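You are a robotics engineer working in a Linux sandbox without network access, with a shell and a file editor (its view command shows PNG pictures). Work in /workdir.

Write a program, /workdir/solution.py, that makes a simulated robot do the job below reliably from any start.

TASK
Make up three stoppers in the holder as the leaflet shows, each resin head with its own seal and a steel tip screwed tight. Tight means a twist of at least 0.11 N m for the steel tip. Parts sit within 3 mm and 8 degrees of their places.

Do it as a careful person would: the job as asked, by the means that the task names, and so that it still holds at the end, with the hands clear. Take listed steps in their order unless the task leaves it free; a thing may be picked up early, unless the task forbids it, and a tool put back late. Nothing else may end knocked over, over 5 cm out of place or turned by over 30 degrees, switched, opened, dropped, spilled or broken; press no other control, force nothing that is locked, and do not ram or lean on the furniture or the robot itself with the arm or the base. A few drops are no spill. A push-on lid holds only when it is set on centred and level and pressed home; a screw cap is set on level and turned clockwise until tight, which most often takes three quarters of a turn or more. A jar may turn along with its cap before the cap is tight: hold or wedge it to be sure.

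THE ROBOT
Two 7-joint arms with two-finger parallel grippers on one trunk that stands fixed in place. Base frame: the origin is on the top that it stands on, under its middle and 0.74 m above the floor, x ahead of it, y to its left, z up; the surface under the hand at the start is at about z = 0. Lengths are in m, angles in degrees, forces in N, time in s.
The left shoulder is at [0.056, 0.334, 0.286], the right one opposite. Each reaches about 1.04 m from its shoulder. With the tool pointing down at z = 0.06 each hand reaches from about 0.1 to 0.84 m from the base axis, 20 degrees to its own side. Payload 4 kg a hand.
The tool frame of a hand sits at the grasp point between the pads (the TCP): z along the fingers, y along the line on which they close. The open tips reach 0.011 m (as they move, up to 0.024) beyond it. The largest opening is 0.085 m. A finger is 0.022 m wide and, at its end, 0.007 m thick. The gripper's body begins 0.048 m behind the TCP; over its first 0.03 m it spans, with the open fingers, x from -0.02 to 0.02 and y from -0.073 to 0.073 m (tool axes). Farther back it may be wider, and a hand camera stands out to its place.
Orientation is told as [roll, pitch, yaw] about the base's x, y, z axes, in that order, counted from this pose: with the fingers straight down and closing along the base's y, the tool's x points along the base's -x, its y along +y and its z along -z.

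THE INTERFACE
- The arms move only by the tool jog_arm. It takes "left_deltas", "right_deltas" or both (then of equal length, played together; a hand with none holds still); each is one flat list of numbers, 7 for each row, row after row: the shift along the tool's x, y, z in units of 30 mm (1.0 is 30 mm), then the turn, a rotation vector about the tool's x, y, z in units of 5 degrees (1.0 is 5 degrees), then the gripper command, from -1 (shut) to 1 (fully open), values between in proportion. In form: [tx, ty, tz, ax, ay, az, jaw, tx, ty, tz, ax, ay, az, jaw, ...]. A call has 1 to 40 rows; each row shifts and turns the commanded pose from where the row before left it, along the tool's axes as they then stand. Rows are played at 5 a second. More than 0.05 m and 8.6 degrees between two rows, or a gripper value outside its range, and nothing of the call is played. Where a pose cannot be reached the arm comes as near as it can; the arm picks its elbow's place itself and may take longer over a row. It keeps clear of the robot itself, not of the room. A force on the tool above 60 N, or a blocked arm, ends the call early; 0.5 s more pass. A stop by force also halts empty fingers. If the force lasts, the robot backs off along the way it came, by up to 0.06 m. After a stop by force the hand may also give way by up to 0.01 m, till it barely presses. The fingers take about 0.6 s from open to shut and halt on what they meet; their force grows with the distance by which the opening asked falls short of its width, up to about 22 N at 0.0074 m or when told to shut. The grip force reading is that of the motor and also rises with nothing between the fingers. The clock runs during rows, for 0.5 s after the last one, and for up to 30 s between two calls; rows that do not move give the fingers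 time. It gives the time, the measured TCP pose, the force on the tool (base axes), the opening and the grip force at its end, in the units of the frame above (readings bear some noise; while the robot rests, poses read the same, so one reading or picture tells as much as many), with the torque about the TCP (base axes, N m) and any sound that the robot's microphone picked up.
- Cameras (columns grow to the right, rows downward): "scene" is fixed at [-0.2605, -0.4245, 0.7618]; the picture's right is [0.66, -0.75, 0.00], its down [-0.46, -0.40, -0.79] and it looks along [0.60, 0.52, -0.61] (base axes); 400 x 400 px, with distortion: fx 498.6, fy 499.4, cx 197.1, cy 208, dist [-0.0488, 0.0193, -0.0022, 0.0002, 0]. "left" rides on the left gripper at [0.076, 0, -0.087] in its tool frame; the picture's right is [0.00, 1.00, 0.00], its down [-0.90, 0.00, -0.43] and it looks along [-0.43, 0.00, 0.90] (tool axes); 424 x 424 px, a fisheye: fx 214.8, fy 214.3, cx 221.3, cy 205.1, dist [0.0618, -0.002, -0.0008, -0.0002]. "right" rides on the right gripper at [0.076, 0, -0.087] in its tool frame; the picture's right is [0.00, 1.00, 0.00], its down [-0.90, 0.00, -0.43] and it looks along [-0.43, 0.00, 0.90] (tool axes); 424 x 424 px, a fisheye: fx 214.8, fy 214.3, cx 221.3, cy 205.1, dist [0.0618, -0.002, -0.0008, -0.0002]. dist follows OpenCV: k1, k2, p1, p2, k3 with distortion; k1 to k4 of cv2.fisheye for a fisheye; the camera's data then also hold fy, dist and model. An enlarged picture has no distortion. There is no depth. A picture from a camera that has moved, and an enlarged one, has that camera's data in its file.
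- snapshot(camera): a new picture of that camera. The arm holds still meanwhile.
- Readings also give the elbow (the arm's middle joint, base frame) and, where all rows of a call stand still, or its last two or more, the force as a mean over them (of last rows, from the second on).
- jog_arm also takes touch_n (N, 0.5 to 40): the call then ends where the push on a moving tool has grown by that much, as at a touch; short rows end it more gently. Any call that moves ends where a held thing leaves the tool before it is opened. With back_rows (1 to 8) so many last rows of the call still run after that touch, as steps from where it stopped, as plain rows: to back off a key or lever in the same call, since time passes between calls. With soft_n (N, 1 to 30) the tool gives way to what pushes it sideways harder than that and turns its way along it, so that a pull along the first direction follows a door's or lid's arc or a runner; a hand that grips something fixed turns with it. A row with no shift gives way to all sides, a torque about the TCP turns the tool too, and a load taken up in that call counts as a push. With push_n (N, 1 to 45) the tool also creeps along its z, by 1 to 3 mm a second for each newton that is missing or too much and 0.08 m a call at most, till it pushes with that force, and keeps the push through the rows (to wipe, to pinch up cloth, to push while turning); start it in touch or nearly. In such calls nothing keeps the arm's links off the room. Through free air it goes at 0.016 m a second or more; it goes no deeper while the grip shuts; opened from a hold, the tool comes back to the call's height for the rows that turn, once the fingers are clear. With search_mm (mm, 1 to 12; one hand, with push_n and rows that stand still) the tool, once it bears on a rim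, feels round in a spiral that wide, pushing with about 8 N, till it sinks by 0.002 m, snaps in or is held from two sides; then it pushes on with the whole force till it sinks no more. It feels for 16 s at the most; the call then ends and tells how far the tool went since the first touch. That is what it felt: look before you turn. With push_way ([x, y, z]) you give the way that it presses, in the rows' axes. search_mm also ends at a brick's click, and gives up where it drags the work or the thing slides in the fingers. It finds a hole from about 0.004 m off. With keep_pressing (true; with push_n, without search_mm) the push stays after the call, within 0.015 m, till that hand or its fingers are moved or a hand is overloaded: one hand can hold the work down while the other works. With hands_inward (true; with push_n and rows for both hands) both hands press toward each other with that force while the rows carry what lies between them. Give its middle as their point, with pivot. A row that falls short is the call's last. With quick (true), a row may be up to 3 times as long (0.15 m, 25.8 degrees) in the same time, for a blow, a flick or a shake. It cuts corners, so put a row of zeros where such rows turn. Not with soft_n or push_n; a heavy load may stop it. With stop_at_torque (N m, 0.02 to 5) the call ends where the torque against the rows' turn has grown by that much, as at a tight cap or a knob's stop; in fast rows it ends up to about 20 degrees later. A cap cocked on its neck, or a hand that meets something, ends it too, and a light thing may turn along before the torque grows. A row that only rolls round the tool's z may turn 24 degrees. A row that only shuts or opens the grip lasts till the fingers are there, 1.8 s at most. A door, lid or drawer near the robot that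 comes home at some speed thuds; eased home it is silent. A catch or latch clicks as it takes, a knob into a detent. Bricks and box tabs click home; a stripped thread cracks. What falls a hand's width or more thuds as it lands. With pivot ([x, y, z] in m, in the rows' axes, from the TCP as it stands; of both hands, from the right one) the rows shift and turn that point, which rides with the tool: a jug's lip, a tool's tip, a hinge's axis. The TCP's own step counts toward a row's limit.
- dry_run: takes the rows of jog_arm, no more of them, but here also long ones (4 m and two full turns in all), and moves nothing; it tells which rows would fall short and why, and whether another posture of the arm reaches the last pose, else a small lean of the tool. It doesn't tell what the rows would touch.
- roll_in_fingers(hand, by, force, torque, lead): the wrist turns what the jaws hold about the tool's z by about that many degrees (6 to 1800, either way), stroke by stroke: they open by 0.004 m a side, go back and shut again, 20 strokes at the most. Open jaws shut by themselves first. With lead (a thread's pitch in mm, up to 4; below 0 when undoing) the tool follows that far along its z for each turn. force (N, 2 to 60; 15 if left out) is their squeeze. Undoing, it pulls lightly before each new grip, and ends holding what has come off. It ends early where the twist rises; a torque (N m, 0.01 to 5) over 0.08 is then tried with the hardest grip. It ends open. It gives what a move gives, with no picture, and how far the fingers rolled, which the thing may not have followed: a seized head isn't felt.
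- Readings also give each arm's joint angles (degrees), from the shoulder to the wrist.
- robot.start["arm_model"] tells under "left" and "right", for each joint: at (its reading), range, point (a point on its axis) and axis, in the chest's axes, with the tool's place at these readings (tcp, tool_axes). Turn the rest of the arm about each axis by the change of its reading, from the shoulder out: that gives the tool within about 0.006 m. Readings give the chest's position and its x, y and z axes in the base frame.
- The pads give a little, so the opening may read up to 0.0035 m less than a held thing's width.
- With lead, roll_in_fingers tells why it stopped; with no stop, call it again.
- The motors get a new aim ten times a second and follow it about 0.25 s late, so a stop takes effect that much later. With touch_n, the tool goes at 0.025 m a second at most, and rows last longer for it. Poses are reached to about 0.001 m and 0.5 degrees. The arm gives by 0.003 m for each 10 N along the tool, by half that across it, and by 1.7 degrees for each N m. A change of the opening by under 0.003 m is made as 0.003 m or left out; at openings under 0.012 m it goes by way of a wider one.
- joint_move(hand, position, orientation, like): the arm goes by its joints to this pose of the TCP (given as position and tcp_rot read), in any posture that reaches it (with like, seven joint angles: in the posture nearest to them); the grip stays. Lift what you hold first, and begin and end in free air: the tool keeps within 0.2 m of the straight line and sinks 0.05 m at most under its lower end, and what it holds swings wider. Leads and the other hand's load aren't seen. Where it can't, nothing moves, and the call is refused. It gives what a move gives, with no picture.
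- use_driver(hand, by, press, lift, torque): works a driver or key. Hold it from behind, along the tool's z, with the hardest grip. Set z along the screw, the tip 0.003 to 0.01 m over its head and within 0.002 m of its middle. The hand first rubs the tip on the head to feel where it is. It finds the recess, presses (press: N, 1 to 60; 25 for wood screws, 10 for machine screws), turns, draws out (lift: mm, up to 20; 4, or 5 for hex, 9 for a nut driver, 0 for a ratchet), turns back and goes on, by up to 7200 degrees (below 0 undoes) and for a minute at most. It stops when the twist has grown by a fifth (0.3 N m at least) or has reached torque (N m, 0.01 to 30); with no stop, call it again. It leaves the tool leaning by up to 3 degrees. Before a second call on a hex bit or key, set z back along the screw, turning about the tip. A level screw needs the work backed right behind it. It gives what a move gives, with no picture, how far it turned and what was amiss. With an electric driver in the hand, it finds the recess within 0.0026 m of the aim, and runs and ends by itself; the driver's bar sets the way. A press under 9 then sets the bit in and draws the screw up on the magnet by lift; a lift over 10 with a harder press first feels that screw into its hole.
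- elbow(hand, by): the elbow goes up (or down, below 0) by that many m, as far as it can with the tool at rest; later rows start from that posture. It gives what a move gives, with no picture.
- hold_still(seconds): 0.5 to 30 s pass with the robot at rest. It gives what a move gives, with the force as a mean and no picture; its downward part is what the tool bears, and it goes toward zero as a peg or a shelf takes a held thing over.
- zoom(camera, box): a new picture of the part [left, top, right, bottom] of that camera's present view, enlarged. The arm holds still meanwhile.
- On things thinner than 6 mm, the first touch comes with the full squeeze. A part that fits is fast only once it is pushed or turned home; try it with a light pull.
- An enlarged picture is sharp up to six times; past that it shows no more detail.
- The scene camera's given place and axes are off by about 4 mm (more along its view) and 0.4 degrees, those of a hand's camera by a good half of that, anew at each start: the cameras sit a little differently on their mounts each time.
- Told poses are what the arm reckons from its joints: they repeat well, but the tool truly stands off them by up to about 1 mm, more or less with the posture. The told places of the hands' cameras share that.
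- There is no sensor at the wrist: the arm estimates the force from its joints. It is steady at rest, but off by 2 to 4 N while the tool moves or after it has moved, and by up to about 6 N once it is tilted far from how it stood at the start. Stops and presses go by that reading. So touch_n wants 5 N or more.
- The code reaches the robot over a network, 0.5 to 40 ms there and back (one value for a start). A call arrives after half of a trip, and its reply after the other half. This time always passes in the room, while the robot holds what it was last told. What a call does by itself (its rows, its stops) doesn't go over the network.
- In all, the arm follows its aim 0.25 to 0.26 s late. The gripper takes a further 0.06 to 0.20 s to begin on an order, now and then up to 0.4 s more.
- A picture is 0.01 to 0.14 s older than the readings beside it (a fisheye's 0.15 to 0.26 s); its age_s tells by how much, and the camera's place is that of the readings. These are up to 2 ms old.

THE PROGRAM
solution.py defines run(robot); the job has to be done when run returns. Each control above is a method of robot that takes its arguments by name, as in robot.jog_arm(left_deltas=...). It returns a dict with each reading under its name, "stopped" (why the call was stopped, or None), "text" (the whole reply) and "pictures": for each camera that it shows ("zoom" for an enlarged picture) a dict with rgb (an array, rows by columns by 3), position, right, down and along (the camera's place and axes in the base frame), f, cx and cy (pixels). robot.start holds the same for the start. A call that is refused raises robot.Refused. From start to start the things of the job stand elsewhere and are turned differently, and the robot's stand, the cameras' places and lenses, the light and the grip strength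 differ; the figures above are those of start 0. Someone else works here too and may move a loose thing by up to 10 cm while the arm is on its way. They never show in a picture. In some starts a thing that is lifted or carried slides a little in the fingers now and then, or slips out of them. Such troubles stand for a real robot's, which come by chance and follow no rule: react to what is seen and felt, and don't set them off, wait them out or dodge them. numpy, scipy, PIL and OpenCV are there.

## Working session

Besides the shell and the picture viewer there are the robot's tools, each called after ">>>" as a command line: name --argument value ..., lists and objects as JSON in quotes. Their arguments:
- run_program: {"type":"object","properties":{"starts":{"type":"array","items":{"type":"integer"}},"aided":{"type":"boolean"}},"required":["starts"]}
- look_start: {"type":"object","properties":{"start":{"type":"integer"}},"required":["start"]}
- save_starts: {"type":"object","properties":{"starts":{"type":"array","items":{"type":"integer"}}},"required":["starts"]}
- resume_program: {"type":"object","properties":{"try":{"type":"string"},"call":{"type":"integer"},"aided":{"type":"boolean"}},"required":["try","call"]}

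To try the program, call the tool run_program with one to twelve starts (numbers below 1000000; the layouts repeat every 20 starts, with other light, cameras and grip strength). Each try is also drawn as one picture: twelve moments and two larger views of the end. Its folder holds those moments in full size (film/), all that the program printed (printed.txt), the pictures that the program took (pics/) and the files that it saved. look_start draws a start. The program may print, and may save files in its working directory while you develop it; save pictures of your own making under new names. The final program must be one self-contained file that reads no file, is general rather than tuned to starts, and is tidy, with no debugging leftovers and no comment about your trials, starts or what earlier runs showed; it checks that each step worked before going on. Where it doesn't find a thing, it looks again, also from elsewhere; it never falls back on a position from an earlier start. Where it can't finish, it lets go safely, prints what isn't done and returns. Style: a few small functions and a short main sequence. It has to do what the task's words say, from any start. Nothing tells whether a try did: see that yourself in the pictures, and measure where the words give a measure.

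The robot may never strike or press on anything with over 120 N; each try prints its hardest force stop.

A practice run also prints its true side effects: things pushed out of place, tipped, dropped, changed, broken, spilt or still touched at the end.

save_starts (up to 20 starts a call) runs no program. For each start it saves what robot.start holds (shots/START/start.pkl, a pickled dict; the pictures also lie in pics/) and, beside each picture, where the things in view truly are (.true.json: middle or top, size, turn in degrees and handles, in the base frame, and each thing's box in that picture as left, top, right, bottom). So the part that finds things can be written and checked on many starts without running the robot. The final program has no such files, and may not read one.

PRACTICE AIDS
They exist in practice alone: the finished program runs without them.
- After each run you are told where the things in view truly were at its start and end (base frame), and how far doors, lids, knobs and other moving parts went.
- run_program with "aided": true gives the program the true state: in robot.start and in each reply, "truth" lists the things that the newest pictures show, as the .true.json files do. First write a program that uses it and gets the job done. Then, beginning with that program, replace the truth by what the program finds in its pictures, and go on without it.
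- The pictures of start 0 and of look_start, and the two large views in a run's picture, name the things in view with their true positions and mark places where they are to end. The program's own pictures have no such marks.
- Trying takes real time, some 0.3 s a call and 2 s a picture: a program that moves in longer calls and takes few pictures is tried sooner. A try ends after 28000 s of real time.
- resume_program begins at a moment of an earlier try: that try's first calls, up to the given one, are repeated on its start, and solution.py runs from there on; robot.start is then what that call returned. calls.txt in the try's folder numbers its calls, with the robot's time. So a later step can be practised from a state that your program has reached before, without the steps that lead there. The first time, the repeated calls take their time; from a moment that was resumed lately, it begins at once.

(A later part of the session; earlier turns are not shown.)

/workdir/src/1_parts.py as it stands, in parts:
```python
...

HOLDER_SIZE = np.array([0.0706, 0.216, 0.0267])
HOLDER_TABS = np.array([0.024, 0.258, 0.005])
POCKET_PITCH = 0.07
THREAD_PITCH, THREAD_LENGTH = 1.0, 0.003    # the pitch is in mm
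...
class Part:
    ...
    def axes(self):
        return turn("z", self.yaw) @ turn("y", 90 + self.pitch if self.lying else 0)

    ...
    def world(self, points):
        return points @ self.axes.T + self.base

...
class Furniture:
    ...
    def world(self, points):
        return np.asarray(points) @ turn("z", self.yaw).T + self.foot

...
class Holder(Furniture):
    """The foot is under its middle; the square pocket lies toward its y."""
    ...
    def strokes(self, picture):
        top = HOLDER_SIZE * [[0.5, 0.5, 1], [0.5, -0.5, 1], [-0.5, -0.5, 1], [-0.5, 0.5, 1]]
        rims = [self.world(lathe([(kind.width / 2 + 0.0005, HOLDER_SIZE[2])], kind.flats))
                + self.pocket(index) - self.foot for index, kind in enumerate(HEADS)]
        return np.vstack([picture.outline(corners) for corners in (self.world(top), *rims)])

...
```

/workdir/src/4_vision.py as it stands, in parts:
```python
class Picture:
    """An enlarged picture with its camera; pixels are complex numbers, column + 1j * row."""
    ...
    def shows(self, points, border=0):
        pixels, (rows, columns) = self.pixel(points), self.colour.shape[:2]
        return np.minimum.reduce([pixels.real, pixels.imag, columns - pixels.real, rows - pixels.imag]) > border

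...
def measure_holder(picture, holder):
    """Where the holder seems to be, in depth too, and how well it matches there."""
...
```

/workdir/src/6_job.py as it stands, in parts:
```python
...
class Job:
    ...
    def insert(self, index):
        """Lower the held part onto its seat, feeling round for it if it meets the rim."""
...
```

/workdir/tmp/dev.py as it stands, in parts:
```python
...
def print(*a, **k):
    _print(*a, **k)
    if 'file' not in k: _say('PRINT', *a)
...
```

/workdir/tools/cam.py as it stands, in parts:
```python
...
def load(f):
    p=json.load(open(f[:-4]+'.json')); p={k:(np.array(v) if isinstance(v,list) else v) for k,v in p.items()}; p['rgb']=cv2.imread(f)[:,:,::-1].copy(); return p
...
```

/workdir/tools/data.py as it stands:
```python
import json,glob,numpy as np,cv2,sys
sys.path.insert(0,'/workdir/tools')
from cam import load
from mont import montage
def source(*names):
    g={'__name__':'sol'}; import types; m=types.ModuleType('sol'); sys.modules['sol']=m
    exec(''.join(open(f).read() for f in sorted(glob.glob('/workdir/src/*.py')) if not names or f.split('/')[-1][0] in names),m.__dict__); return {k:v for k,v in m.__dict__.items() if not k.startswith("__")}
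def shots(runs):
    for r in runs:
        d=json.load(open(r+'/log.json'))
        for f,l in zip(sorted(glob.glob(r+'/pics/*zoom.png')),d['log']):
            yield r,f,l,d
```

```bash
cd /workdir; grep -v joint_move runs/013_start9/log.txt | cut -c1-330 | sed 's/stopped in row \([0-9]*\) (.* hand): the force on the tool changed.*/TOUCH/' | head -120
```

```text
[1] jog_arm left  t=1 [408.3, 137.5, 329.7] [0, 0, 0] w 85.1 F [0.9, 0.3, 0.5]  
[2] jog_arm left  t=2 [320.0, 137.6, 350.2] [0, 0, 0] w 85.1 F [0.8, 1.0, 0.7]  
[3] jog_arm right  t=3 [403.1, -154.1, 330.4] [0, 0, 0] w 85.1 F [-2.0, 1.9, 0.7]  
[4] jog_arm right  t=4 [319.9, -152.9, 349.5] [0, 0, 0] w 85.1 F [0.2, 2.5, 1.7]  
[12] SURVEY Holder(foot=array([ 0.27 , -0.023,  0.   ]), yaw=0.0) Leaflet(foot=array([ 0.468, -0.023,  0.   ]), yaw=0.0) cpu 1.8
[23] MEASURE_HOLDER [268.0, -24.5, 6.3] -0.30 0.80 cpu 0.1
[27] MEASURE_HOLDER [269.3, -26.5, 6.3] -0.30 0.82 cpu 0.1
[33] MEASURE_HOLDER [273.0, -24.2, 6.8] -0.30 0.80 cpu 0.2
[45] MEASURE_HOLDER [271.0, -24.8, 1.7] 0.00 0.83 cpu 0.1
[52] MEASURE_HOLDER [268.2, -26.5, 1.8] 0.00 0.82 cpu 0.1
[56] MEASURE_HOLDER [270.0, -27.3, 1.7] 0.10 0.83 cpu 0.1
[56] CALIBRATE [270.1, -25.0, 0.0] -0.15 [[-1.0, 0.2, 6.7], [-1.6, -1.3, 1.4]] cpu 1.2
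[60] IDENTIFY at [144.1, -129.0, 0.0] -> eight-sided head [146.6, -126.5, 13.0] yaw 3 pitch None score 0.65 tint 0.13 TRUE eight-sided resin head [147.0, -126.0, 28.0] -87.0 0 cpu 0.6
[61] IDENTIFY at [284.1, 167.0, 0.0] -> square head [288.8, 172.7, 13.0] yaw 62 pitch None score 0.60 tint 0.28 TRUE square resin head [290.0, 176.0, 28.0] 62.0 0 cpu 0.6
[62] IDENTIFY at [168.1, 87.0, 0.0] -> white seal [168.1, 88.3, 11.0] yaw 0 pitch None score 0.67 tint 0.06 TRUE ribbed seal [168.0, 91.0, 11.0] 132.0 0 cpu 0.6
[63] IDENTIFY at [72.1, -17.0, 0.0] -> None  cpu 0.6
[63] SCAN [220.1, -25.0, 0.0] 0.48 missing ['six-sided head', 'red seal', 'black seal', 'steel tip'] others 0 cpu 3.2
[67] IDENTIFY at [401.1, 191.0, 0.0] -> six-sided head [400.3, 189.0, 13.0] yaw 32 pitch None score 0.61 tint 0.13 TRUE six-sided resin head [401.0, 191.0, 28.0] -178.0 0 cpu 0.5
[68] IDENTIFY at [373.1, 375.0, 0.0] -> None  cpu 0.6
[69] IDENTIFY at [409.1, 379.0, 0.0] -> None  cpu 0.5
[69] SCAN [345.1, 175.0, 0.0] 0.48 missing ['red seal', 'black seal', 'steel tip'] others 2 cpu 2.4
[73] IDENTIFY at [238.1, -343.0, 0.0] -> red seal [237.6, -341.5, 11.0] yaw 0 pitch None score 0.84 tint 0.07 TRUE ribbed seal [238.0, -341.0, 11.0] 159.0 0 cpu 0.6
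[74] IDENTIFY at [350.1, -163.0, 0.0] -> black seal [349.6, -161.2, 11.0] yaw 0 pitch None score 0.84 tint 0.07 TRUE ribbed seal [351.0, -159.0, 11.0] 70.0 0 cpu 0.7
[75] IDENTIFY at [398.1, -223.0, 0.0] -> steel tip [396.9, -225.2, 9.0] yaw 225 pitch 13 score 0.68 tint 0.05 TRUE steel tip [398.0, -223.0, 9.0] 175.0 103 cpu 0.6
[76] IDENTIFY at [378.1, -283.0, 0.0] -> steel tip [378.1, -287.0, 9.0] yaw 292 pitch 13 score 0.64 tint 0.05 TRUE steel tip [379.0, -286.0, 9.0] -18.0 103 cpu 0.5
[76] SCAN [370.1, -275.0, 0.0] 0.48 missing ['steel tip'] others 2 cpu 3.0
[80] IDENTIFY at [-122.9, -216.0, 0.0] -> None  cpu 0.6
[81] IDENTIFY at [-118.9, -260.0, 0.0] -> None  cpu 0.5
[82] IDENTIFY at [-162.9, -264.0, 0.0] -> None  cpu 0.6
[83] IDENTIFY at [65.1, -24.0, 0.0] -> None  cpu 0.6
[83] SCAN [45.1, -200.0, 0.0] 0.48 missing ['steel tip'] others 5 cpu 3.1
[88] IDENTIFY at [-115.9, 44.0, 0.0] -> None  cpu 0.5
[88] SCAN [20.1, 200.0, 0.0] 0.48 missing ['steel tip'] others 6 cpu 1.3
[92] IDENTIFY at [404.1, -4.0, 0.0] -> steel tip [408.4, -5.0, 9.3] yaw 328 pitch 8 score 0.59 tint 0.01 TRUE steel tip [409.0, -2.0, 9.0] -32.0 98 cpu 0.5
[93] IDENTIFY at [316.1, -64.0, 0.0] -> None  cpu 0.6
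[93] SCAN [420.1, -100.0, 0.0] 0.48 missing [] others 6 cpu 1.9
[96] jog_arm right  t=155 [288.7, 172.9, 97.6] [0, 0, -118] w 44.0 F [-1.2, 3.1, 1.6]  
[97] IDENTIFY at [288.8, 172.7, 0.0] -> square head [290.6, 176.2, 13.0] yaw 62 pitch None score 0.50 tint 0.21 TRUE square resin head [290.0, 176.0, 28.0] 62.0 0 cpu 0.1
[98] jog_arm right {'touch_n': 7} t=159 [290.6, 175.7, 36.3] [0, 0, -118] w 44.0 F [-1.8, 2.3, 1.1]  
[99] jog_arm right  t=161 [290.9, 176.0, 36.6] [0, 0, -118] w 32.0 F [-2.1, 1.4, 0.0]  
[100] jog_arm right  t=163 [290.4, 176.2, 97.7] [0, 0, -118] w 32.0 F [0.3, 1.9, -0.6]  
[105] jog_arm right {'touch_n': 7} t=173 [270.5, 46.8, 51.7] [0, 0, -90] w 32.0 F [-1.1, 3.9, -0.6] TOUCH
[105] INSERT square head [270.3, 45.0, 28.0] yaw 90 pitch None aim [270.3, 45.0, 52.5] cpu 0.0
[106] jog_arm right  t=174 [270.8, 45.1, 51.3] [0, 0, -90] w 44.0 F [-0.8, 2.2, 0.4]  
[107] jog_arm right  t=176 [270.4, 45.5, 99.9] [0, 0, -90] w 44.0 F [0.3, 0.9, -1.3]  
[108] CONFIRM square head [-0.5, 2.7, 0.0] 0.35 tint 0.23
[108] ADD DONE square head 0 cpu 0.4
[113] jog_arm right  t=181 [400.0, 189.4, 97.3] [0, 0, -118] w 48.0 F [-1.1, 2.5, 0.4]  
[114] IDENTIFY at [400.3, 189.0, 0.0] -> six-sided head [401.1, 191.0, 13.0] yaw 33 pitch None score 0.46 tint 0.10 TRUE six-sided resin head [401.0, 191.0, 28.0] -178.0 0 cpu 0.2
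[115] jog_arm right {'touch_n': 7} t=186 [401.2, 190.7, 36.1] [0, 0, -117] w 48.0 F [-0.8, 2.3, 2.6]  
[116] jog_arm right  t=188 [401.6, 191.1, 36.5] [0, 0, -117] w 36.0 F [0.1, 2.1, 2.3]  
[117] jog_arm right  t=190 [401.0, 191.1, 97.3] [0, 0, -117] w 36.0 F [-2.5, 1.8, -0.6]  
[122] jog_arm right {'touch_n': 7} t=200 [270.2, -24.9, 51.0] [0, 0, -90] w 36.0 F [-0.8, 1.4, 5.0]  
[122] INSERT six-sided head [270.1, -25.0, 28.0] yaw 60 pitch None aim [270.1, -25.0, 52.1] cpu 0.1
[123] jog_arm right  t=202 [270.2, -25.0, 51.0] [0, 0, -90] w 48.0 F [-0.4, 2.1, 0.4]  
[124] jog_arm right  t=204 [269.7, -24.8, 97.1] [0, 0, -90] w 48.0 F [-2.0, 2.2, -0.3]  
[125] CONFIRM six-sided head [-0.2, 1.0, 0.0] 0.30 tint 0.18
[128] CONFIRM six-sided head [0.0, 0.0, 0.0] 0.56 tint 0.29
[128] ADD DONE six-sided head 1 cpu 0.9
[140] jog_arm left  t=233 [146.3, -126.4, 97.3] [0, 0, 138] w 48.3 F [0.0, -0.3, 0.2]  
[141] IDENTIFY at [146.6, -126.5, 0.0] -> eight-sided head [147.4, -125.0, 13.0] yaw 3 pitch None score 0.43 tint 0.13 TRUE eight-sided resin head [147.0, -126.0, 28.0] -87.0 0 cpu 0.2
[142] jog_arm left {'touch_n': 7} t=238 [148.5, -124.3, 36.2] [0, 0, 138] w 48.3 F [-0.1, -0.5, 3.0]  
[143] jog_arm left  t=239 [148.0, -124.6, 36.5] [0, 0, 138] w 36.0 F [0.9, 0.9, 3.2]  
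[144] jog_arm left  t=241 [147.7, -125.1, 96.9] [0, 0, 138] w 36.0 F [-1.1, -0.3, -2.1]  
[149] jog_arm left {'touch_n': 7} t=249 [270.2, -96.5, 51.6] [0, 0, 135] w 36.0 F [0.5, -1.9, 4.5]  
[149] INSERT eight-sided head [269.9, -95.0, 28.0] yaw -0 pitch None aim [269.9, -95.0, 52.1] cpu 0.1
[150] jog_arm left  t=250 [270.2, -96.5, 51.5] [0, 0, 135] w 48.0 F [1.2, 0.3, 1.3]  
[151] jog_arm left  t=252 [270.1, -94.9, 96.3] [0, 0, 135] w 48.0 F [-0.7, 1.4, 0.3]  
[152] CONFIRM eight-sided head [1.7, -1.2, 0.0] 0.39 tint 0.14
[152] ADD DONE eight-sided head 2 cpu 1.2
[155] jog_arm left  t=256 [349.7, -161.6, 87.1] [0, 0, 150] w 33.9 F [-2.2, 0.7, 1.4]  
[156] IDENTIFY at [349.6, -161.2, 0.0] -> black seal [352.1, -158.3, 11.0] yaw 0 pitch None score 0.55 tint 0.19 TRUE ribbed seal [351.0, -159.0, 11.0] 70.0 0 cpu 0.2
[157] jog_arm left {'touch_n': 7} t=260 [351.3, -157.4, 27.2] [0, 0, 150] w 33.9 F [-0.5, 0.7, 2.4]  
[158] jog_arm left  t=262 [351.3, -157.4, 27.0] [0, 0, 150] w 22.1 F [-0.1, 0.8, 2.2]  
[159] jog_arm left  t=264 [351.3, -157.7, 87.1] [0, 0, 150] w 22.1 F [-0.1, 1.5, -1.5]  
[164] jog_arm left {'touch_n': 7} t=271 [270.2, 44.5, 96.0] [0, 0, 120] w 22.1 F [0.2, 2.1, 3.3] TOUCH
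[165] jog_arm left {'touch_n': 7} t=272 [270.3, 44.5, 95.9] [0, 0, 120] w 22.1 F [0.2, 1.3, 2.5] TOUCH
[166] jog_arm left {'push_n': 10, 'search_mm': 5} t=278 [270.4, 46.1, 67.5] [0, 0, 120] w 22.1 F [-0.9, 1.4, 3.0] stopped in row 2 (left hand): it sank and bears again, or is held from two sides; the commanded pose is now the measured one 
[166]     left joints allow a turn about the tool's z of: [240.0, -250.0] | the left tool went since the first touch: [0.0, 0.0015, -0.0282] | stopped in row 2 (left hand): it sank and bears again, or is held from two sides; the commanded pose is now the measured one [52.6, 29.2, -1.0, 122.2, 1.5, 28.9, 5.3]
[166] INSERT black seal [270.3, 45.0, 52.0] yaw 330 pitch None aim [270.3, 45.0, 68.3] cpu 0.1
[167] jog_arm left  t=279 [270.4, 46.1, 67.3] [0, 0, 120] w 33.9 F [-0.7, 1.2, 1.8]  
[168] jog_arm left  t=281 [269.9, 46.2, 132.6] [0, 0, 120] w 33.9 F [-1.3, 0.0, 0.1]  
[169] CONFIRM black seal [0.5, 1.5, 0.0] 0.53 tint 0.20
[169] ADD DONE black seal 0 cpu 1.2
[174] jog_arm left  t=286 [167.9, 87.8, 87.3] [0, 0, 105] w 33.9 F [0.1, 1.0, 1.0]  
[175] IDENTIFY at [168.1, 88.3, 0.0] -> white seal [169.6, 90.5, 11.0] yaw 0 pitch None score 0.60 tint 0.15 TRUE ribbed seal [168.0, 91.0, 11.0] 132.0 0 cpu 0.2
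[176] jog_arm left {'touch_n': 7} t=291 [169.3, 90.9, 26.8] [0, 0, 105] w 33.9 F [1.0, 2.3, 2.2]  
[177] jog_arm left  t=292 [169.3, 90.8, 26.7] [0, 0, 105] w 21.6 F [-0.1, 2.1, 2.3]  
[178] jog_arm left  t=294 [169.7, 90.8, 87.4] [0, 0, 105] w 21.6 F [-0.5, 0.2, 0.0]  
[183] jog_arm left {'touch_n': 7} t=302 [270.1, -25.4, 93.9] [0, 0, 90] w 21.6 F [0.4, 1.2, 1.5] TOUCH
[184] jog_arm left {'touch_n': 7} t=305 [270.5, -25.0, 67.0] [0, 0, 90] w 21.6 F [-1.1, 0.1, 3.6] TOUCH
[184] INSERT white seal [270.1, -25.0, 52.0] yaw 345 pitch None aim [270.1, -25.0, 68.3] cpu 0.1
[185] jog_arm left  t=306 [270.5, -24.9, 66.9] [0, 0, 90] w 33.9 F [-1.2, 0.0, 2.9]  
[186] jog_arm left  t=308 [270.5, -24.7, 132.5] [0, 0, 90] w 33.9 F [0.8, 2.0, -0.8]  
[187] CONFIRM white seal [1.3, 0.5, 0.0] 0.53 tint 0.20
[187] ADD DONE white seal 1 cpu 1.2
[191] jog_arm left  t=314 [237.6, -341.6, 87.3] [0, 0, 15] w 33.6 F [1.2, 1.2, 0.4]  
[192] IDENTIFY at [237.6, -341.5, 0.0] -> red seal [238.1, -340.5, 11.0] yaw 0 pitch None score 0.63 tint 0.12 TRUE ribbed seal [238.0, -341.0, 11.0] 159.0 0 cpu 0.2
[193] jog_arm left {'touch_n': 7} t=319 [237.7, -341.0, 26.5] [0, 0, 15] w 33.6 F [-0.6, 1.1, 2.2]  
[194] jog_arm left  t=320 [237.7, -340.9, 26.2] [0, 0, 15] w 22.1 F [-1.2, 1.1, 2.1]  
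[195] jog_arm left  t=322 [237.5, -341.4, 87.6] [0, 0, 15] w 22.1 F [0.0, -1.6, 0.6]  
[200] jog_arm left {'touch_n': 7} t=333 [269.9, -95.8, 67.0] [0, 0, 75] w 22.1 F [-0.7, 0.8, 6.2]  
[200] INSERT red seal [269.9, -95.0, 52.0] yaw 60 pitch None aim [269.9, -95.0, 68.3] cpu 0.1
[201] jog_arm left  t=334 [270.2, -94.7, 65.0] [0, 0, 75] w 33.9 F [-0.6, 1.1, 2.4]  
[202] jog_arm left  t=336 [270.1, -94.9, 132.8] [0, 0, 75] w 33.9 F [-1.4, 0.4, -0.6]  
[203] CONFIRM red seal [1.3, -1.5, 0.0] 0.59 tint 0.16
[203] ADD DONE red seal 2 cpu 0.9
[207] jog_arm left  t=342 [402.3, -1.0, 84.6] [0, 0, 148] w 30.7 F [-0.1, 0.6, 0.6]  
[208] IDENTIFY at [408.4, -5.0, 0.0] -> steel tip [410.6, -2.0, 9.3] yaw 328 pitch 8 score 0.46 tint 0.08 TRUE steel tip [409.0, -2.0, 9.0] -32.0 98 cpu 0.2
[209] jog_arm left {'touch_n': 7} t=346 [404.2, 2.1, 25.2] [0, 0, 148] w 30.7 F [0.2, -0.5, 1.7]  
[210] jog_arm left  t=348 [404.3, 2.2, 25.0] [0, 0, 148] w 19.2 F [-1.4, 1.4, 1.4]  
[211] jog_arm left  t=350 [404.0, 2.6, 84.1] [0, 0, 148] w 19.2 F [-0.3, -0.2, -0.7]  
[214] jog_arm left {'touch_n': 5} t=357 [378.8, 3.3, 25.0] [0, 0, 120] w 19.2 F [0.7, 0.0, 2.2] TOUCH
[215] jog_arm left {'touch_n': 5} t=358 [378.9, 3.2, 25.0] [0, 0, 120] w 19.2 F [0.0, 1.3, 2.4] TOUCH
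[216] jog_arm left  t=359 [378.9, 3.2, 24.9] [0, 0, 120] w 35.2 F [0.2, 0.9, 1.8]  
[217] jog_arm left  t=361 [378.6, 3.4, 85.1] [0, 0, 120] w 35.2 F [0.0, 2.9, 0.1]  
[220] jog_arm left  t=366 [384.5, -6.7, 87.3] [0, -30, 120] w 32.0 F [-0.7, 2.4, 0.0]  
[221] IDENTIFY at [382.8, -3.3, 0.0] -> steel tip [379.8, -4.3, 9.3] yaw 304 pitch 8 score 0.54 tint 0.09 TRUE steel tip [379.0, -5.0, 9.0] -129.0 99 cpu 0.2
[222] jog_arm left {'touch_n': 7} t=371 [383.1, -7.1, 26.6] [0, -30, 124] w 32.0 F [0.4, 2.4, 1.7]  
[223] jog_arm left  t=372 [383.2, -7.2, 26.8] [0, -30, 124] w 19.5 F [0.4, 2.3, 2.2]  
```

```bash
cd /workdir; sed -i 's/HOLDER_SIZE = np.array(\[0.0706, 0.216, 0.0267\])/HOLDER_SIZE = np.array([0.0726, 0.222, 0.0267])/; s/POCKET_PITCH = 0.07$/POCKET_PITCH = 0.072/; s/kind.width \/ 2 + 0.0005/kind.width \/ 2 + 0.001/; s/0.024, 0.258, 0.005/0.026, 0.266, 0.005/' src/1_parts.py
cat > tmp/t8.py <<'EOF'
import sys,time; sys.path.insert(0,'tools'); sys.path.insert(0,'tmp')
from t1 import *
for r,f,l,d in shots(['runs/011_start1','runs/011_start8','runs/011_start17']):
    if l.startswith(('far','near')): continue
    pic=Picture(load(f),np.zeros(3)); H=Holder(np.array(d['holder']),0.0)
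    if not pic.shows(H.world([[0,.11,0],[0,-.11,0]])).all(): continue
    h,s=measure_holder(pic,H); h,s=measure_holder(pic,h); print(r[-2:],l,round(np.linalg.norm(pic.eye-H.foot),2),((h.foot-H.foot)@pic.axes.T*1000).round(1),round(s,2))
EOF
python3 tmp/t8.py;  grep -v -e joint_move -e jog_arm runs/013_start9/log.txt | cut -c1-300 | awk -F'[][]' '$2>222 && $2<480' | sed 's/stopped in row \([0-9]*\) (.* hand): //' | grep -v None\ \ cpu | head -50
```

```text
t1 overview 0.55 [-5.5 -3.5 -3. ] 0.77
t1 holder left 0.31 [-4.4 -2.2  0.1] 0.8
t1 holder left 0.31 [-4.2 -2.1  0.7] 0.82
t1 holder right 0.31 [-2.1 -2.9  4. ] 0.8
t1 holder right 0.31 [-2.2 -2.   4.6] 0.83
t1 tile 0.51 [-4.4 -4.3  5.4] 0.4
t1 tile 0.48 [-2.3 -3.4  5.1] 0.8
t8 overview 0.54 [-0.7 -3.4  8.9] 0.72
t8 holder left 0.31 [-0.8 -2.9  3.4] 0.77
t8 holder left 0.31 [-1.7 -3.1  3.3] 0.79
t8 holder right 0.31 [-0.1 -0.7  8.6] 0.8
t8 holder right 0.31 [ 0.4 -2.2  8.7] 0.81
t8 tile 0.48 [-0.1 -1.4 10.1] 0.81
17 overview 0.57 [-1.  -4.   4.7] 0.72
17 holder left 0.31 [-0.4 -4.2  4.8] 0.81
17 holder left 0.31 [ 1.2 -3.2  5.5] 0.82
17 holder right 0.31 [-0.3  0.   9. ] 0.82
17 holder right 0.31 [-0.1  1.4  8.7] 0.83
17 tile 0.5 [-1.6 -1.2  9.9] 0.84
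17 tile 0.49 [ 0.2 -0.4  9.7] 0.84
[227] PRINT Trying again: no posture reaches the place.
[238] IDENTIFY at [382.8, 23.3, 0.0] -> steel tip [378.9, 26.0, 9.3] yaw 56 pitch 8 score 0.57 tint 0.07 TRUE steel tip [379.0, 26.0, 9.0] 67.0 99 cpu 0.2
[243] PRINT Trying again: no posture reaches the place.
[252] IDENTIFY at [382.8, 23.3, 0.0] -> steel tip [378.8, 25.1, 9.3] yaw 57 pitch 8 score 0.55 tint 0.08 TRUE steel tip [378.0, 24.0, 9.0] 134.0 99 cpu 0.2
[259] PRINT Trying again: no posture reaches the place.
[269] IDENTIFY at [372.4, -5.1, 0.0] -> steel tip [377.9, -6.6, 9.3] yaw 257 pitch 8 score 0.48 tint 0.14 TRUE steel tip [377.0, -7.0, 9.0] -18.0 99 cpu 0.2
[273] IDENTIFY at [377.9, -6.6, 0.0] -> steel tip [377.8, -6.8, 9.3] yaw 257 pitch 8 score 0.48 tint 0.13 TRUE steel tip [377.0, -7.0, 9.0] -18.0 99 cpu 0.2
[292] IDENTIFY at [375.1, 10.0, 0.0] -> None TRUE steel tip [376.0, 11.0, 16.0] 17.0 0 cpu 0.1
[292] PRINT Trying again: the steel tip is no longer where it was.
[295] SCAN [345.1, 25.0, 0.0] 0.42 missing ['steel tip'] others 6 cpu 0.6
[298] SCAN [320.1, -200.0, 0.0] 0.42 missing ['steel tip'] others 6 cpu 0.5
[302] IDENTIFY at [388.1, 419.0, 0.0] -> None TRUE pouring funnel [390.0, 410.0, 27.0] 90.0 0 TRUE funnel block [390.0, 410.0, 10.0] -90.0 0 cpu 0.7
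[302] SCAN [420.1, 275.0, 0.0] 0.42 missing ['steel tip'] others 5 cpu 1.2
[305] SCAN [120.1, 125.0, 0.0] 0.42 missing ['steel tip'] others 5 cpu 0.6
[308] SCAN [95.1, -125.0, 0.0] 0.42 missing ['steel tip'] others 5 cpu 0.5
[319] IDENTIFY at [616.1, -531.0, 0.0] -> None TRUE lid [615.0, -505.0, 173.0] -115.0 0 TRUE spray can [615.0, -505.0, 89.0] -115.0 0 cpu 0.5
[320] IDENTIFY at [592.1, -495.0, 0.0] -> None TRUE lid [615.0, -505.0, 173.0] -115.0 0 TRUE spray can [615.0, -505.0, 89.0] -115.0 0 cpu 0.5
[320] SCAN [520.1, -375.0, 0.0] 0.42 missing ['steel tip'] others 7 cpu 1.7
[327] IDENTIFY at [299.1, 528.0, 0.0] -> None TRUE drum stopper pattern [295.0, 525.0, 20.0] -90.0 0 cpu 0.7
[328] IDENTIFY at [219.1, 528.0, 0.0] -> None TRUE faceted stopper pattern [215.0, 525.0, 23.0] -90.0 0 cpu 0.7
[329] IDENTIFY at [299.1, 444.0, 0.0] -> None TRUE ball stopper pattern [295.0, 445.0, 22.0] -90.0 0 cpu 0.5
[330] IDENTIFY at [215.1, 444.0, 0.0] -> None TRUE pointed stopper pattern [215.0, 445.0, 25.0] -90.0 0 cpu 0.7
[331] IDENTIFY at [283.1, 368.0, 0.0] -> None TRUE thumb nut [285.0, 370.0, 8.0] 90.0 0 cpu 0.6
[332] IDENTIFY at [215.1, 368.0, 0.0] -> None TRUE thumb nut [215.0, 370.0, 8.0] 90.0 0 cpu 0.6
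[333] SCAN [195.1, 400.0, 0.0] 0.42 missing ['steel tip'] others 13 cpu 5.0
[338] SCAN [195.1, -400.0, 0.0] 0.42 missing ['steel tip'] others 13 cpu 1.1
[348] SCAN [570.1, 250.0, 0.0] 0.42 missing ['steel tip'] others 14 cpu 1.6
[351] SCAN [470.1, 200.0, 0.0] 0.42 missing ['steel tip'] others 14 cpu 0.5
[355] IDENTIFY at [490.1, 541.0, 0.0] -> white seal [493.1, 543.0, 11.5] yaw 180 pitch 0 score 0.43 tint 0.10  cpu 0.7
[356] IDENTIFY at [374.1, 541.0, 0.0] -> None TRUE locating dome [370.0, 545.0, 9.0] 90.0 0 cpu 0.6
[357] IDENTIFY at [426.1, 541.0, 0.0] -> None TRUE locating dome [425.0, 545.0, 9.0] 90.0 0 cpu 0.5
[358] IDENTIFY at [374.1, 489.0, 0.0] -> None TRUE locating dome [370.0, 490.0, 9.0] 90.0 0 cpu 0.6
[359] IDENTIFY at [426.1, 489.0, 0.0] -> None TRUE locating dome [425.0, 490.0, 9.0] 90.0 0 cpu 0.6
[359] SCAN [470.1, 425.0, 0.0] 0.42 missing ['steel tip'] others 17 cpu 3.6
[368] SCAN [-4.9, -325.0, 0.0] 0.42 missing ['steel tip'] others 18 cpu 2.5
[372] SCAN [-54.9, 200.0, 0.0] 0.42 missing ['steel tip'] others 17 cpu 0.6
[381] IDENTIFY at [377.1, 8.0, 0.0] -> steel tip [378.1, 8.8, 15.5] yaw 0 pitch None score 0.48 tint 0.13 TRUE steel tip [376.0, 11.0, 16.0] 17.0 0 cpu 0.6
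[382] SCAN [445.1, -100.0, 0.0] 0.42 missing [] others 17 cpu 2.5
[386] IDENTIFY at [378.1, 8.8, 0.0] -> steel tip [373.8, 10.0, 15.5] yaw 0 pitch None score 0.41 tint 0.12 TRUE steel tip [376.0, 11.0, 16.0] 17.0 0 cpu 0.1
[394] INSERT steel tip [270.3, 45.0, 81.5] yaw -0 pitch None aim [270.3, 45.0, 91.9] cpu 0.1
[395] roll_in_fingers right {'by': 900, 'torque': 0.16} t=700 [270.0, 47.1, 90.0] [0, -1, 180] w 30.4 F [-1.8, 2.0, -0.2]  
[395]     fingers rolled: 900.0 | strokes: 6 [68.6, 33.2, 12.3, 106.7, -11.4, 41.8, -50.1]
[396] roll_in_fingers right {'by': 900, 'torque': 0.16} t=727 [270.3, 47.0, 90.1] [-1, -1, -149] w 29.6 F [-0.4, 1.9, 1.0] the twist at the wrist rose to the torque asked for 
[396]     fingers rolled: 189.0 | strokes: 4 | stopped: the twist at the wrist rose to the torque asked for [60.0, 33.1, 0.1, 106.3, -1.8, 41.1, -27.2]
[399] CONFIRM steel tip [1.0, 3.0, 0.0] 0.58 tint 0.16
[399] ADD DONE steel tip 0 cpu 31.1
[413] IDENTIFY at [396.9, -225.2, 0.0] -> None TRUE steel tip [398.0, -223.0, 9.0] 175.0 103 cpu 0.2
[413] PRINT Trying again: the steel tip is no longer where it was.
[417] IDENTIFY at [402.1, -222.0, 0.0] -> steel tip [398.1, -224.0, 9.0] yaw 224 pitch 13 score 0.62 tint 0.04 TRUE steel tip [398.0, -223.0, 9.0] 175.0 103 cpu 0.6
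[418] SCAN [370.1, -250.0, 0.0] 0.42 missing [] others 17 cpu 1.8
```

```bash
cd /workdir && ls && wc -l src/* && cat src/1_parts.py src/2_arm.py
```

```text
pics
runs
shots
solution.py
src
start0
tmp
tools
  206 src/1_parts.py
  157 src/2_arm.py
  193 src/3_motion.py
  157 src/4_vision.py
  133 src/5_eyes.py
  267 src/6_job.py
 1113 total
"""Make up three bottle stoppers in their holder: heads, then seals, then steel tips.

The hand cameras find the holder, the leaflet and the parts by their outlines. Every arm
posture and path is checked against a model of the room that is built from those pictures.
A part that can't be taken from straight above, such as a tip on its side, is first stood on
a free spot of the bench. Lengths are in metres, angles in degrees, joints in radians.
"""
from contextlib import suppress
from dataclasses import dataclass, replace
from functools import cached_property

import cv2
import numpy as np
from scipy.spatial.transform import Rotation

UP = np.array([0.0, 0.0, 1.0])
FINGERS_DOWN = np.diag([-1.0, 1.0, -1.0])
HANDS = ("left", "right")
FULL_OPENING = 0.085
FINGER_HALF = 0.011

HOLDER_SIZE = np.array([0.0726, 0.222, 0.0267])
HOLDER_TABS = np.array([0.026, 0.266, 0.005])
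POCKET_PITCH = 0.072
THREAD_PITCH, THREAD_LENGTH = 1.0, 0.003    # the pitch is in mm
TIGHT = 0.16            # N m; well over the 0.11 that is asked for
LEAFLET_WIDTH, LEAFLET_DEPTH, LEAFLET_HEIGHT = 0.42, 0.135, 0.265


class Failed(Exception):
    """A step did not work out; it may be tried again after a new look."""


class Unfinished(Exception):
    """The job can't be carried on."""


class OutOfReach(Failed):
    """The arm can't make a move, and has not begun it."""


def turn(axis, degrees):
    return Rotation.from_euler(axis, degrees, degrees=True).as_matrix()


def attitude(yaw, tilt=0.0):
    """Tool axes for a yaw and a tilt about the closing line; below 0 the camera is low."""
    return turn("z", yaw) @ turn("y", tilt) @ FINGERS_DOWN


def finger_reach(opening):
    """How far the finger tips stand beyond the TCP."""
    return 0.0237 - 2.1 * (opening - 0.008) ** 2


def lathe(profile, flats=0):
    """The corners of a prism or, with no flats, of a round body, from (half width, height) pairs."""
    count = flats or 24
    angles = (np.arange(count) + 0.5) * 2 * np.pi / count
    ring = np.c_[np.cos(angles), np.sin(angles), np.zeros(count)] / (np.cos(np.pi / count) if flats else 1)
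    return np.vstack([ring * half + UP * height for half, height in profile])


@dataclass(frozen=True, eq=False)
class Kind:
    """One sort of part: its shape, its colour and how it sits in a stopper."""
    name: str
    width: float
    flats: int          # 0 for a round part
    body: np.ndarray    # corners round the z axis, with the base at 0
    marks: tuple        # likewise for what else shows: its top face, stud or bore
    tint: tuple         # log of its brightness over the bench's, of red / green and of blue / green
    grip: float         # finger tips over the base, when it is held upright
    margin: float       # likewise when it is taken lying, to be stood up
    entry: float        # height of the base where it meets its pocket or stud
    seat: float         # height of the base where it comes to rest there
    pitches: tuple = (0,)   # how far its axis may dip when it lies on its side

    @property
    def opening(self):
        return self.width + 0.012


def head(name, width, flats, tint):
    half = width / 2 - 0.0002
    top = (half - 0.0016, 0.026)
    body = lathe([(top[0], 0.0), (half, 0.0016), (half, 0.0244), top], flats)
    marks = lathe([top], flats), lathe([(0.0029, 0.026), (0.0029, 0.0545)])
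    return Kind(name, width, flats, body, marks, tint, 0.015, 0.003, 0.027, 0.015)


def seal(name, tint):
    top = (0.0095, 0.022)
    body = lathe([(top[0], 0.0), (0.0116, 0.0035), (0.0116, 0.0185), top])
    return Kind(name, 0.022, 0, body, (lathe([top]), lathe([(0.0033, 0.021)])), tint, 0.004, 0.001, 0.070, 0.041)


HEADS = (head("square head", 0.032, 4, (0.1, 0.58, -1.1)),
         head("six-sided head", 0.036, 6, (0.0, -1.05, 0.02)),
         head("eight-sided head", 0.036, 8, (0.1, 0.52, 0.7)))
SEALS = (seal("black seal", (-0.55, 0.02, 0.02)),
         seal("white seal", (0.75, 0.01, 0.0)),
         seal("red seal", (-0.1, 1.15, -0.05)))
TIP = Kind("steel tip", 0.02, 0,
           lathe([(0.009, 0.0), (0.01, 0.0015), (0.01, 0.012), (0.009, 0.017), (0.0036, 0.029), (0.0012, 0.031)]),
           (), (-0.2, 0.2, -0.2), 0.0025, -0.002, 0.070, 0.066, (13, 8, 22))
KNURL = lathe([(0.01, 0.002), (0.01, 0.011)]).reshape(2, -1, 3).transpose(1, 0, 2)
STOPPERS = tuple(zip(HEADS, SEALS, [TIP] * 3))


@dataclass(frozen=True, eq=False)
class Part:
    """A part at rest: upright with a flat facing yaw, or on its side pointing to yaw."""
    kind: Kind
    foot: np.ndarray    # the point of the surface under the middle of its base
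    yaw: float = 0.0
    pitch: float = None

    @property
    def lying(self):
        return self.pitch is not None

    @cached_property
    def axes(self):
        return turn("z", self.yaw) @ turn("y", 90 + self.pitch if self.lying else 0)

    @cached_property
    def base(self):
        return self.foot - UP * (self.kind.body @ self.axes[2]).min()

    @cached_property
    def middle(self):
        return self.base + self.axes[:, 2] * self.kind.body[:, 2].max() / 2

    @cached_property
    def bounds(self):
        """An upright cylinder round the part, as x, y, radius and top."""
        corners = self.world(np.vstack([self.kind.body, *self.kind.marks]))
        radius = np.linalg.norm((corners - self.middle)[:, :2], axis=1).max()
        return [*self.middle[:2], radius, corners[:, 2].max()]

    def world(self, points):
        return points @ self.axes.T + self.base

    def moved(self, shift):
        return replace(self, foot=self.foot + shift)

    def turned(self, degrees, pitch):
        other = replace(self, yaw=self.yaw + degrees, pitch=pitch)
        return other.moved((self.middle - other.middle) * [1, 1, 0])

    def strokes(self, picture):
        strokes = [picture.outline(self.world(corners)) for corners in (self.kind.body, *self.kind.marks)]
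        if self.kind is TIP:
            sight = (picture.eye - self.middle) @ self.axes
            facing = KNURL[:, 0, :2] @ sight[:2] > 0.007 * np.linalg.norm(sight)
            strokes.append(self.world(KNURL[facing]))
        return np.vstack(strokes)


@dataclass(frozen=True, eq=False)
class Furniture:
    """A large thing on the bench, with axes of its own."""
    foot: np.ndarray
    yaw: float

    def local(self, points):
        return (points - self.foot) @ turn("z", self.yaw)

    def world(self, points):
        return np.asarray(points) @ turn("z", self.yaw).T + self.foot

    def moved(self, shift, degrees=0.0):
        return replace(self, foot=self.foot + shift, yaw=self.yaw + degrees)


class Holder(Furniture):
    """The foot is under its middle; the square pocket lies toward its y."""

    def pocket(self, index):
        return self.world([0.0, (1 - index) * POCKET_PITCH, 0.0])

    def strokes(self, picture):
        top = HOLDER_SIZE * [[0.5, 0.5, 1], [0.5, -0.5, 1], [-0.5, -0.5, 1], [-0.5, 0.5, 1]]
        rims = [self.world(lathe([(kind.width / 2 + 0.001, HOLDER_SIZE[2])], kind.flats))
                + self.pocket(index) - self.foot for index, kind in enumerate(HEADS)]
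        return np.vstack([picture.outline(corners) for corners in (self.world(top), *rims)])

    def distance(self, points):
        return np.minimum(*(box_distance(self.local(points), -size / 2, size * [0.5, 0.5, 1])
                            for size in (HOLDER_SIZE, HOLDER_TABS)))


class Leaflet(Furniture):
    """The foot is the middle of its front edge; it leans back along its x."""

    def strokes(self, picture):
        side, rise = np.array([0, LEAFLET_WIDTH / 2, 0]), np.array([LEAFLET_DEPTH, 0, LEAFLET_HEIGHT]) / 2
        return self.world([[side + rise, side], [side, -side], [-side, rise - side]])

    def distance(self, points):
        x, y, z = np.moveaxis(self.local(points), -1, 0)
        front = (LEAFLET_DEPTH * z - LEAFLET_HEIGHT * x) / np.hypot(LEAFLET_HEIGHT, LEAFLET_DEPTH)
        return np.maximum.reduce([front, np.abs(y) - LEAFLET_WIDTH / 2, z - LEAFLET_HEIGHT])


class Arm:
    """Kinematics of one arm, and the balls that stand for it in clearance checks."""
    SWIVELS = np.radians([0, -20, 20, -45, 45, -70, 70])
    LINK_RADII = np.array([0.062, 0.055, 0.05, 0.05, 0.055, 0.062, 0.052, 0.05, 0.05, 0.056])

    def __init__(self, start, name):
        model = start["arm_model"][name]
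        chest, origin = np.array(start["chest axes"]), np.array(start["chest position"])
        self.at, self.limits = np.radians(model["at"]), np.radians(model["range"])
        self.points = np.array(model["point"]) @ chest + origin
        self.spins = np.array(model["axis"]) @ chest
        self.spins /= np.linalg.norm(self.spins, axis=1, keepdims=True)
        self.tcp = np.array(model["tcp"]) @ chest + origin
        self.tool = Rotation.from_matrix((np.array(model["tool_axes"]) @ chest).T).as_matrix()
        tcp, tool, points, spins = (x[0] for x in self.forward(np.zeros((1, 7))))
        self.straight, self.signs, self.shoulder = tool, np.sign(spins.sum(axis=1)), points[1]
        self.upper, self.fore, self.hand = np.diff([*points[[1, 3, 5], 2], tcp[2]])

    def forward(self, q):
        """TCP, tool axes, joint places and joint axes for each row of joint angles."""
        axes, shift = np.tile(np.eye(3), (len(q), 1, 1)), np.zeros((len(q), 3))
        points, spins = [], []
        for point, spin, angle in zip(self.points, self.spins, (q - self.at).T):
            points.append(axes @ point + shift)
            spins.append(axes @ spin)
            axes = axes @ Rotation.from_rotvec(np.outer(angle, spin)).as_matrix()
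            shift = points[-1] - axes @ point
        return axes @ self.tcp + shift, axes @ self.tool, np.stack(points, 1), np.stack(spins, 1)

    def follow(self, q, places, axes, steps=6):
        """Joint angles for the poses by least motion from q, and whether they get there."""
        for _ in range(steps):
            tcp, tool, points, spins = self.forward(q)
            twist = Rotation.from_matrix(axes @ tool.transpose(0, 2, 1)).as_rotvec()
            error = np.c_[places - tcp, 0.3 * twist]
            rates = np.concatenate([np.cross(spins, tcp[:, None] - points), 0.3 * spins], 2)
            gram = rates.transpose(0, 2, 1) @ rates + 1e-4 * np.eye(6)
            q = q + np.clip(rates @ np.linalg.solve(gram, error[..., None]), -0.3, 0.3)[..., 0]
        return q, (np.linalg.norm(error, axis=1) < 5e-4) & (self.slack(q) > 0.015)

    def slack(self, q):
        return np.minimum(q - self.limits[:, 0], self.limits[:, 1] - q).min(axis=1)

    def postures(self, places, axes):
        """Rough joint angles for each pose, elbow swung and wrist flipped, and whose they are."""
        swivels = len(self.SWIVELS)
        which = np.repeat(np.arange(len(places)), swivels)
        swivel = np.tile(self.SWIVELS, len(places))[:, None]
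        line = (places - self.hand * axes[:, :, 2] - self.shoulder)[which]
        span = np.linalg.norm(line, axis=1, keepdims=True)
        line /= span
        side = np.cross(UP, line)
        side /= np.linalg.norm(side, axis=1, keepdims=True) + 1e-9
        out = np.cos(swivel) * np.cross(line, side) + np.sin(swivel) * side
        rise, inner = (np.arccos(np.clip((a * a + b * b - c * c) / (2 * a * b), -0.999, 0.999))
                       for a, b, c in ((self.upper, span, self.fore), (self.upper, self.fore, span)))
        along, across = np.cos(rise) * line + np.sin(rise) * out, np.sin(rise) * line - np.cos(rise) * out
        upper = np.stack([across, np.cross(along, across), along], 2)
        fore = upper @ Rotation.from_rotvec((np.pi - inner) * [0, 1, 0]).as_matrix()
        shoulder = euler_zyz(upper)
        shoulder = np.where(np.abs(shoulder[0][:, 2:]) < 2.0, *shoulder)
        wrists = euler_zyz(fore.transpose(0, 2, 1) @ axes[which] @ self.straight.T)
        q = np.vstack([np.c_[shoulder, np.pi - inner, wrist] for wrist in wrists]) * self.signs
        near = np.tile(span[:, 0] < self.upper + self.fore, 2) & (self.slack(q) > -0.1)
        return q[near], np.tile(which, 2)[near]

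    def balls(self, q, opening, load=0.0):
        """Centres and radii: first the links, then the hand from the wrist to the finger tips."""
        tcp, tool, points, _ = self.forward(q)
        links = [points[:, a] + share * (points[:, b] - points[:, a])
                 for a, b, shares in ((1, 3, (0, 0.2, 0.4, 0.6, 0.8)), (3, 5, (0, 0.25, 0.5, 0.75, 1)))
                 for share in shares]
        hand = hand_balls(opening, load)
        centres = tcp[:, None] + hand[:, :3] @ tool.transpose(0, 2, 1)
        return np.concatenate([np.stack(links, 1), centres], 1), np.r_[self.LINK_RADII, hand[:, 3]]


def euler_zyz(axes):
    """Both sets of angles about z, y and z that give these axes."""
    first = np.c_[np.arctan2(axes[:, 1, 2], axes[:, 0, 2]), np.arccos(np.clip(axes[:, 2, 2], -1, 1)),
                  np.arctan2(axes[:, 2, 1], -axes[:, 2, 0])]
    second = first * [1, -1, 1] - np.sign(first) * [np.pi, 0, np.pi]
    return first, second


def hand_balls(opening, load):
    """The wrist, the cameras, the gripper and its load as x, y, z and radius in the tool frame."""
    pad, tip = opening / 2, finger_reach(opening)
    half = [(0.0055, pad + 0.0045, tip - 0.0055, 0.0055), (-0.0055, pad + 0.0045, tip - 0.0055, 0.0055),
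            (0.004, pad + 0.008, tip - 0.017, 0.0095), (-0.004, pad + 0.008, tip - 0.017, 0.0095),
            (0.0, pad + 0.012, tip - 0.036, 0.018), (0.0, pad / 2 + 0.032, -0.038, 0.022),
            (0.0, pad / 3 + 0.036, -0.066, 0.025), (0.06, 0.028, -0.153, 0.024)]
    middle = [(0.0, 0.0, -0.255, 0.05), (0.0, 0.0, -0.205, 0.05), (0.0, 0.0, -0.155, 0.05),
              (0.0, 0.0, -0.108, 0.043), (0.0, 0.0, -0.07, 0.032), (0.078, 0.0, -0.1, 0.026),
              (0.0, 0.0, 0.02 if load else -0.07, load)]
    return np.vstack([middle, half, np.array(half) * [1, -1, 1, 1]])


def box_distance(points, low, high):
    outside = np.maximum(low - points, points - high)
    return np.linalg.norm(np.maximum(outside, 0), axis=-1) + np.minimum(outside.max(axis=-1), 0)


def rod_distance(points, start, end):
    start, line = np.asarray(start), np.subtract(end, start)
    share = np.clip((points - start) @ line / (line @ line), 0, 1)
    return np.linalg.norm(points - start - share[..., None] * line, axis=-1)


class Room:
    """What is known to stand on the bench."""

    def __init__(self):
        self.holder = self.leaflet = None
        self.loose = []         # parts that are still to be fitted
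        self.others = []        # where small things stand that are no parts
        self.fitted = [[], [], []]

    def bench(self, step):
        """Points all over the part of the bench that is in use and not under anything large."""
        points = self.holder.foot + grid(0.5, step)
        x, y, _ = points.T
        clear = np.minimum(self.holder.distance(points), self.leaflet.distance(points)) > 0.005
        return points[clear & (x > -0.06) & (x < self.holder.foot[0] + 0.33)]

    def furniture_distance(self, points):
        """To the leaflet and the holder, and to whatever may stand outside the work area."""
        if self.leaflet is None:
            return np.minimum(np.maximum(points[..., 2] - LEAFLET_HEIGHT, 0.3 - points[..., 0]),
                              points[..., 2] - 0.1)
        x, y, z = np.moveaxis(points - self.holder.foot, -1, 0)
        clutter = np.maximum(z - 0.07, 0.45 - np.abs(y))
        behind = np.maximum(z - 0.3, np.minimum(0.3 - x, np.maximum(0.1 - x, 0.52 - np.abs(y))))
        return np.minimum.reduce([self.leaflet.distance(points) - 0.008, self.holder.distance(points),
                                  clutter, behind, 0.42 - x, 0.74 + y])

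    def missing(self):
        """The kinds of which too few are known."""
        wanted, known = sum(STOPPERS, ()), [part.kind for part in self.parts()]
        return [kind for kind in set(wanted) if known.count(kind) < wanted.count(kind)]

    def parts(self):
        return self.loose + sum(self.fitted, [])

    def things_distance(self, points, ignore=()):
        parts = [part for part in self.parts() if part not in ignore]
        cylinders = [part.bounds for part in parts] + [[x, y, 0.02, 0.05] for x, y, _ in self.others]
        distance, low = np.ones(points.shape[:-1]), points[..., 2] < 0.2
        if cylinders:
            x, y, radius, top = np.array(cylinders).T
            near = points[low][:, None]
            beside, above = np.hypot(near[..., 0] - x, near[..., 1] - y) - radius, near[..., 2] - top
            distance[low] = (np.hypot(np.maximum(beside, 0), np.maximum(above, 0))
                             + np.minimum(np.maximum(beside, above), 0)).min(axis=1)
        return distance
```

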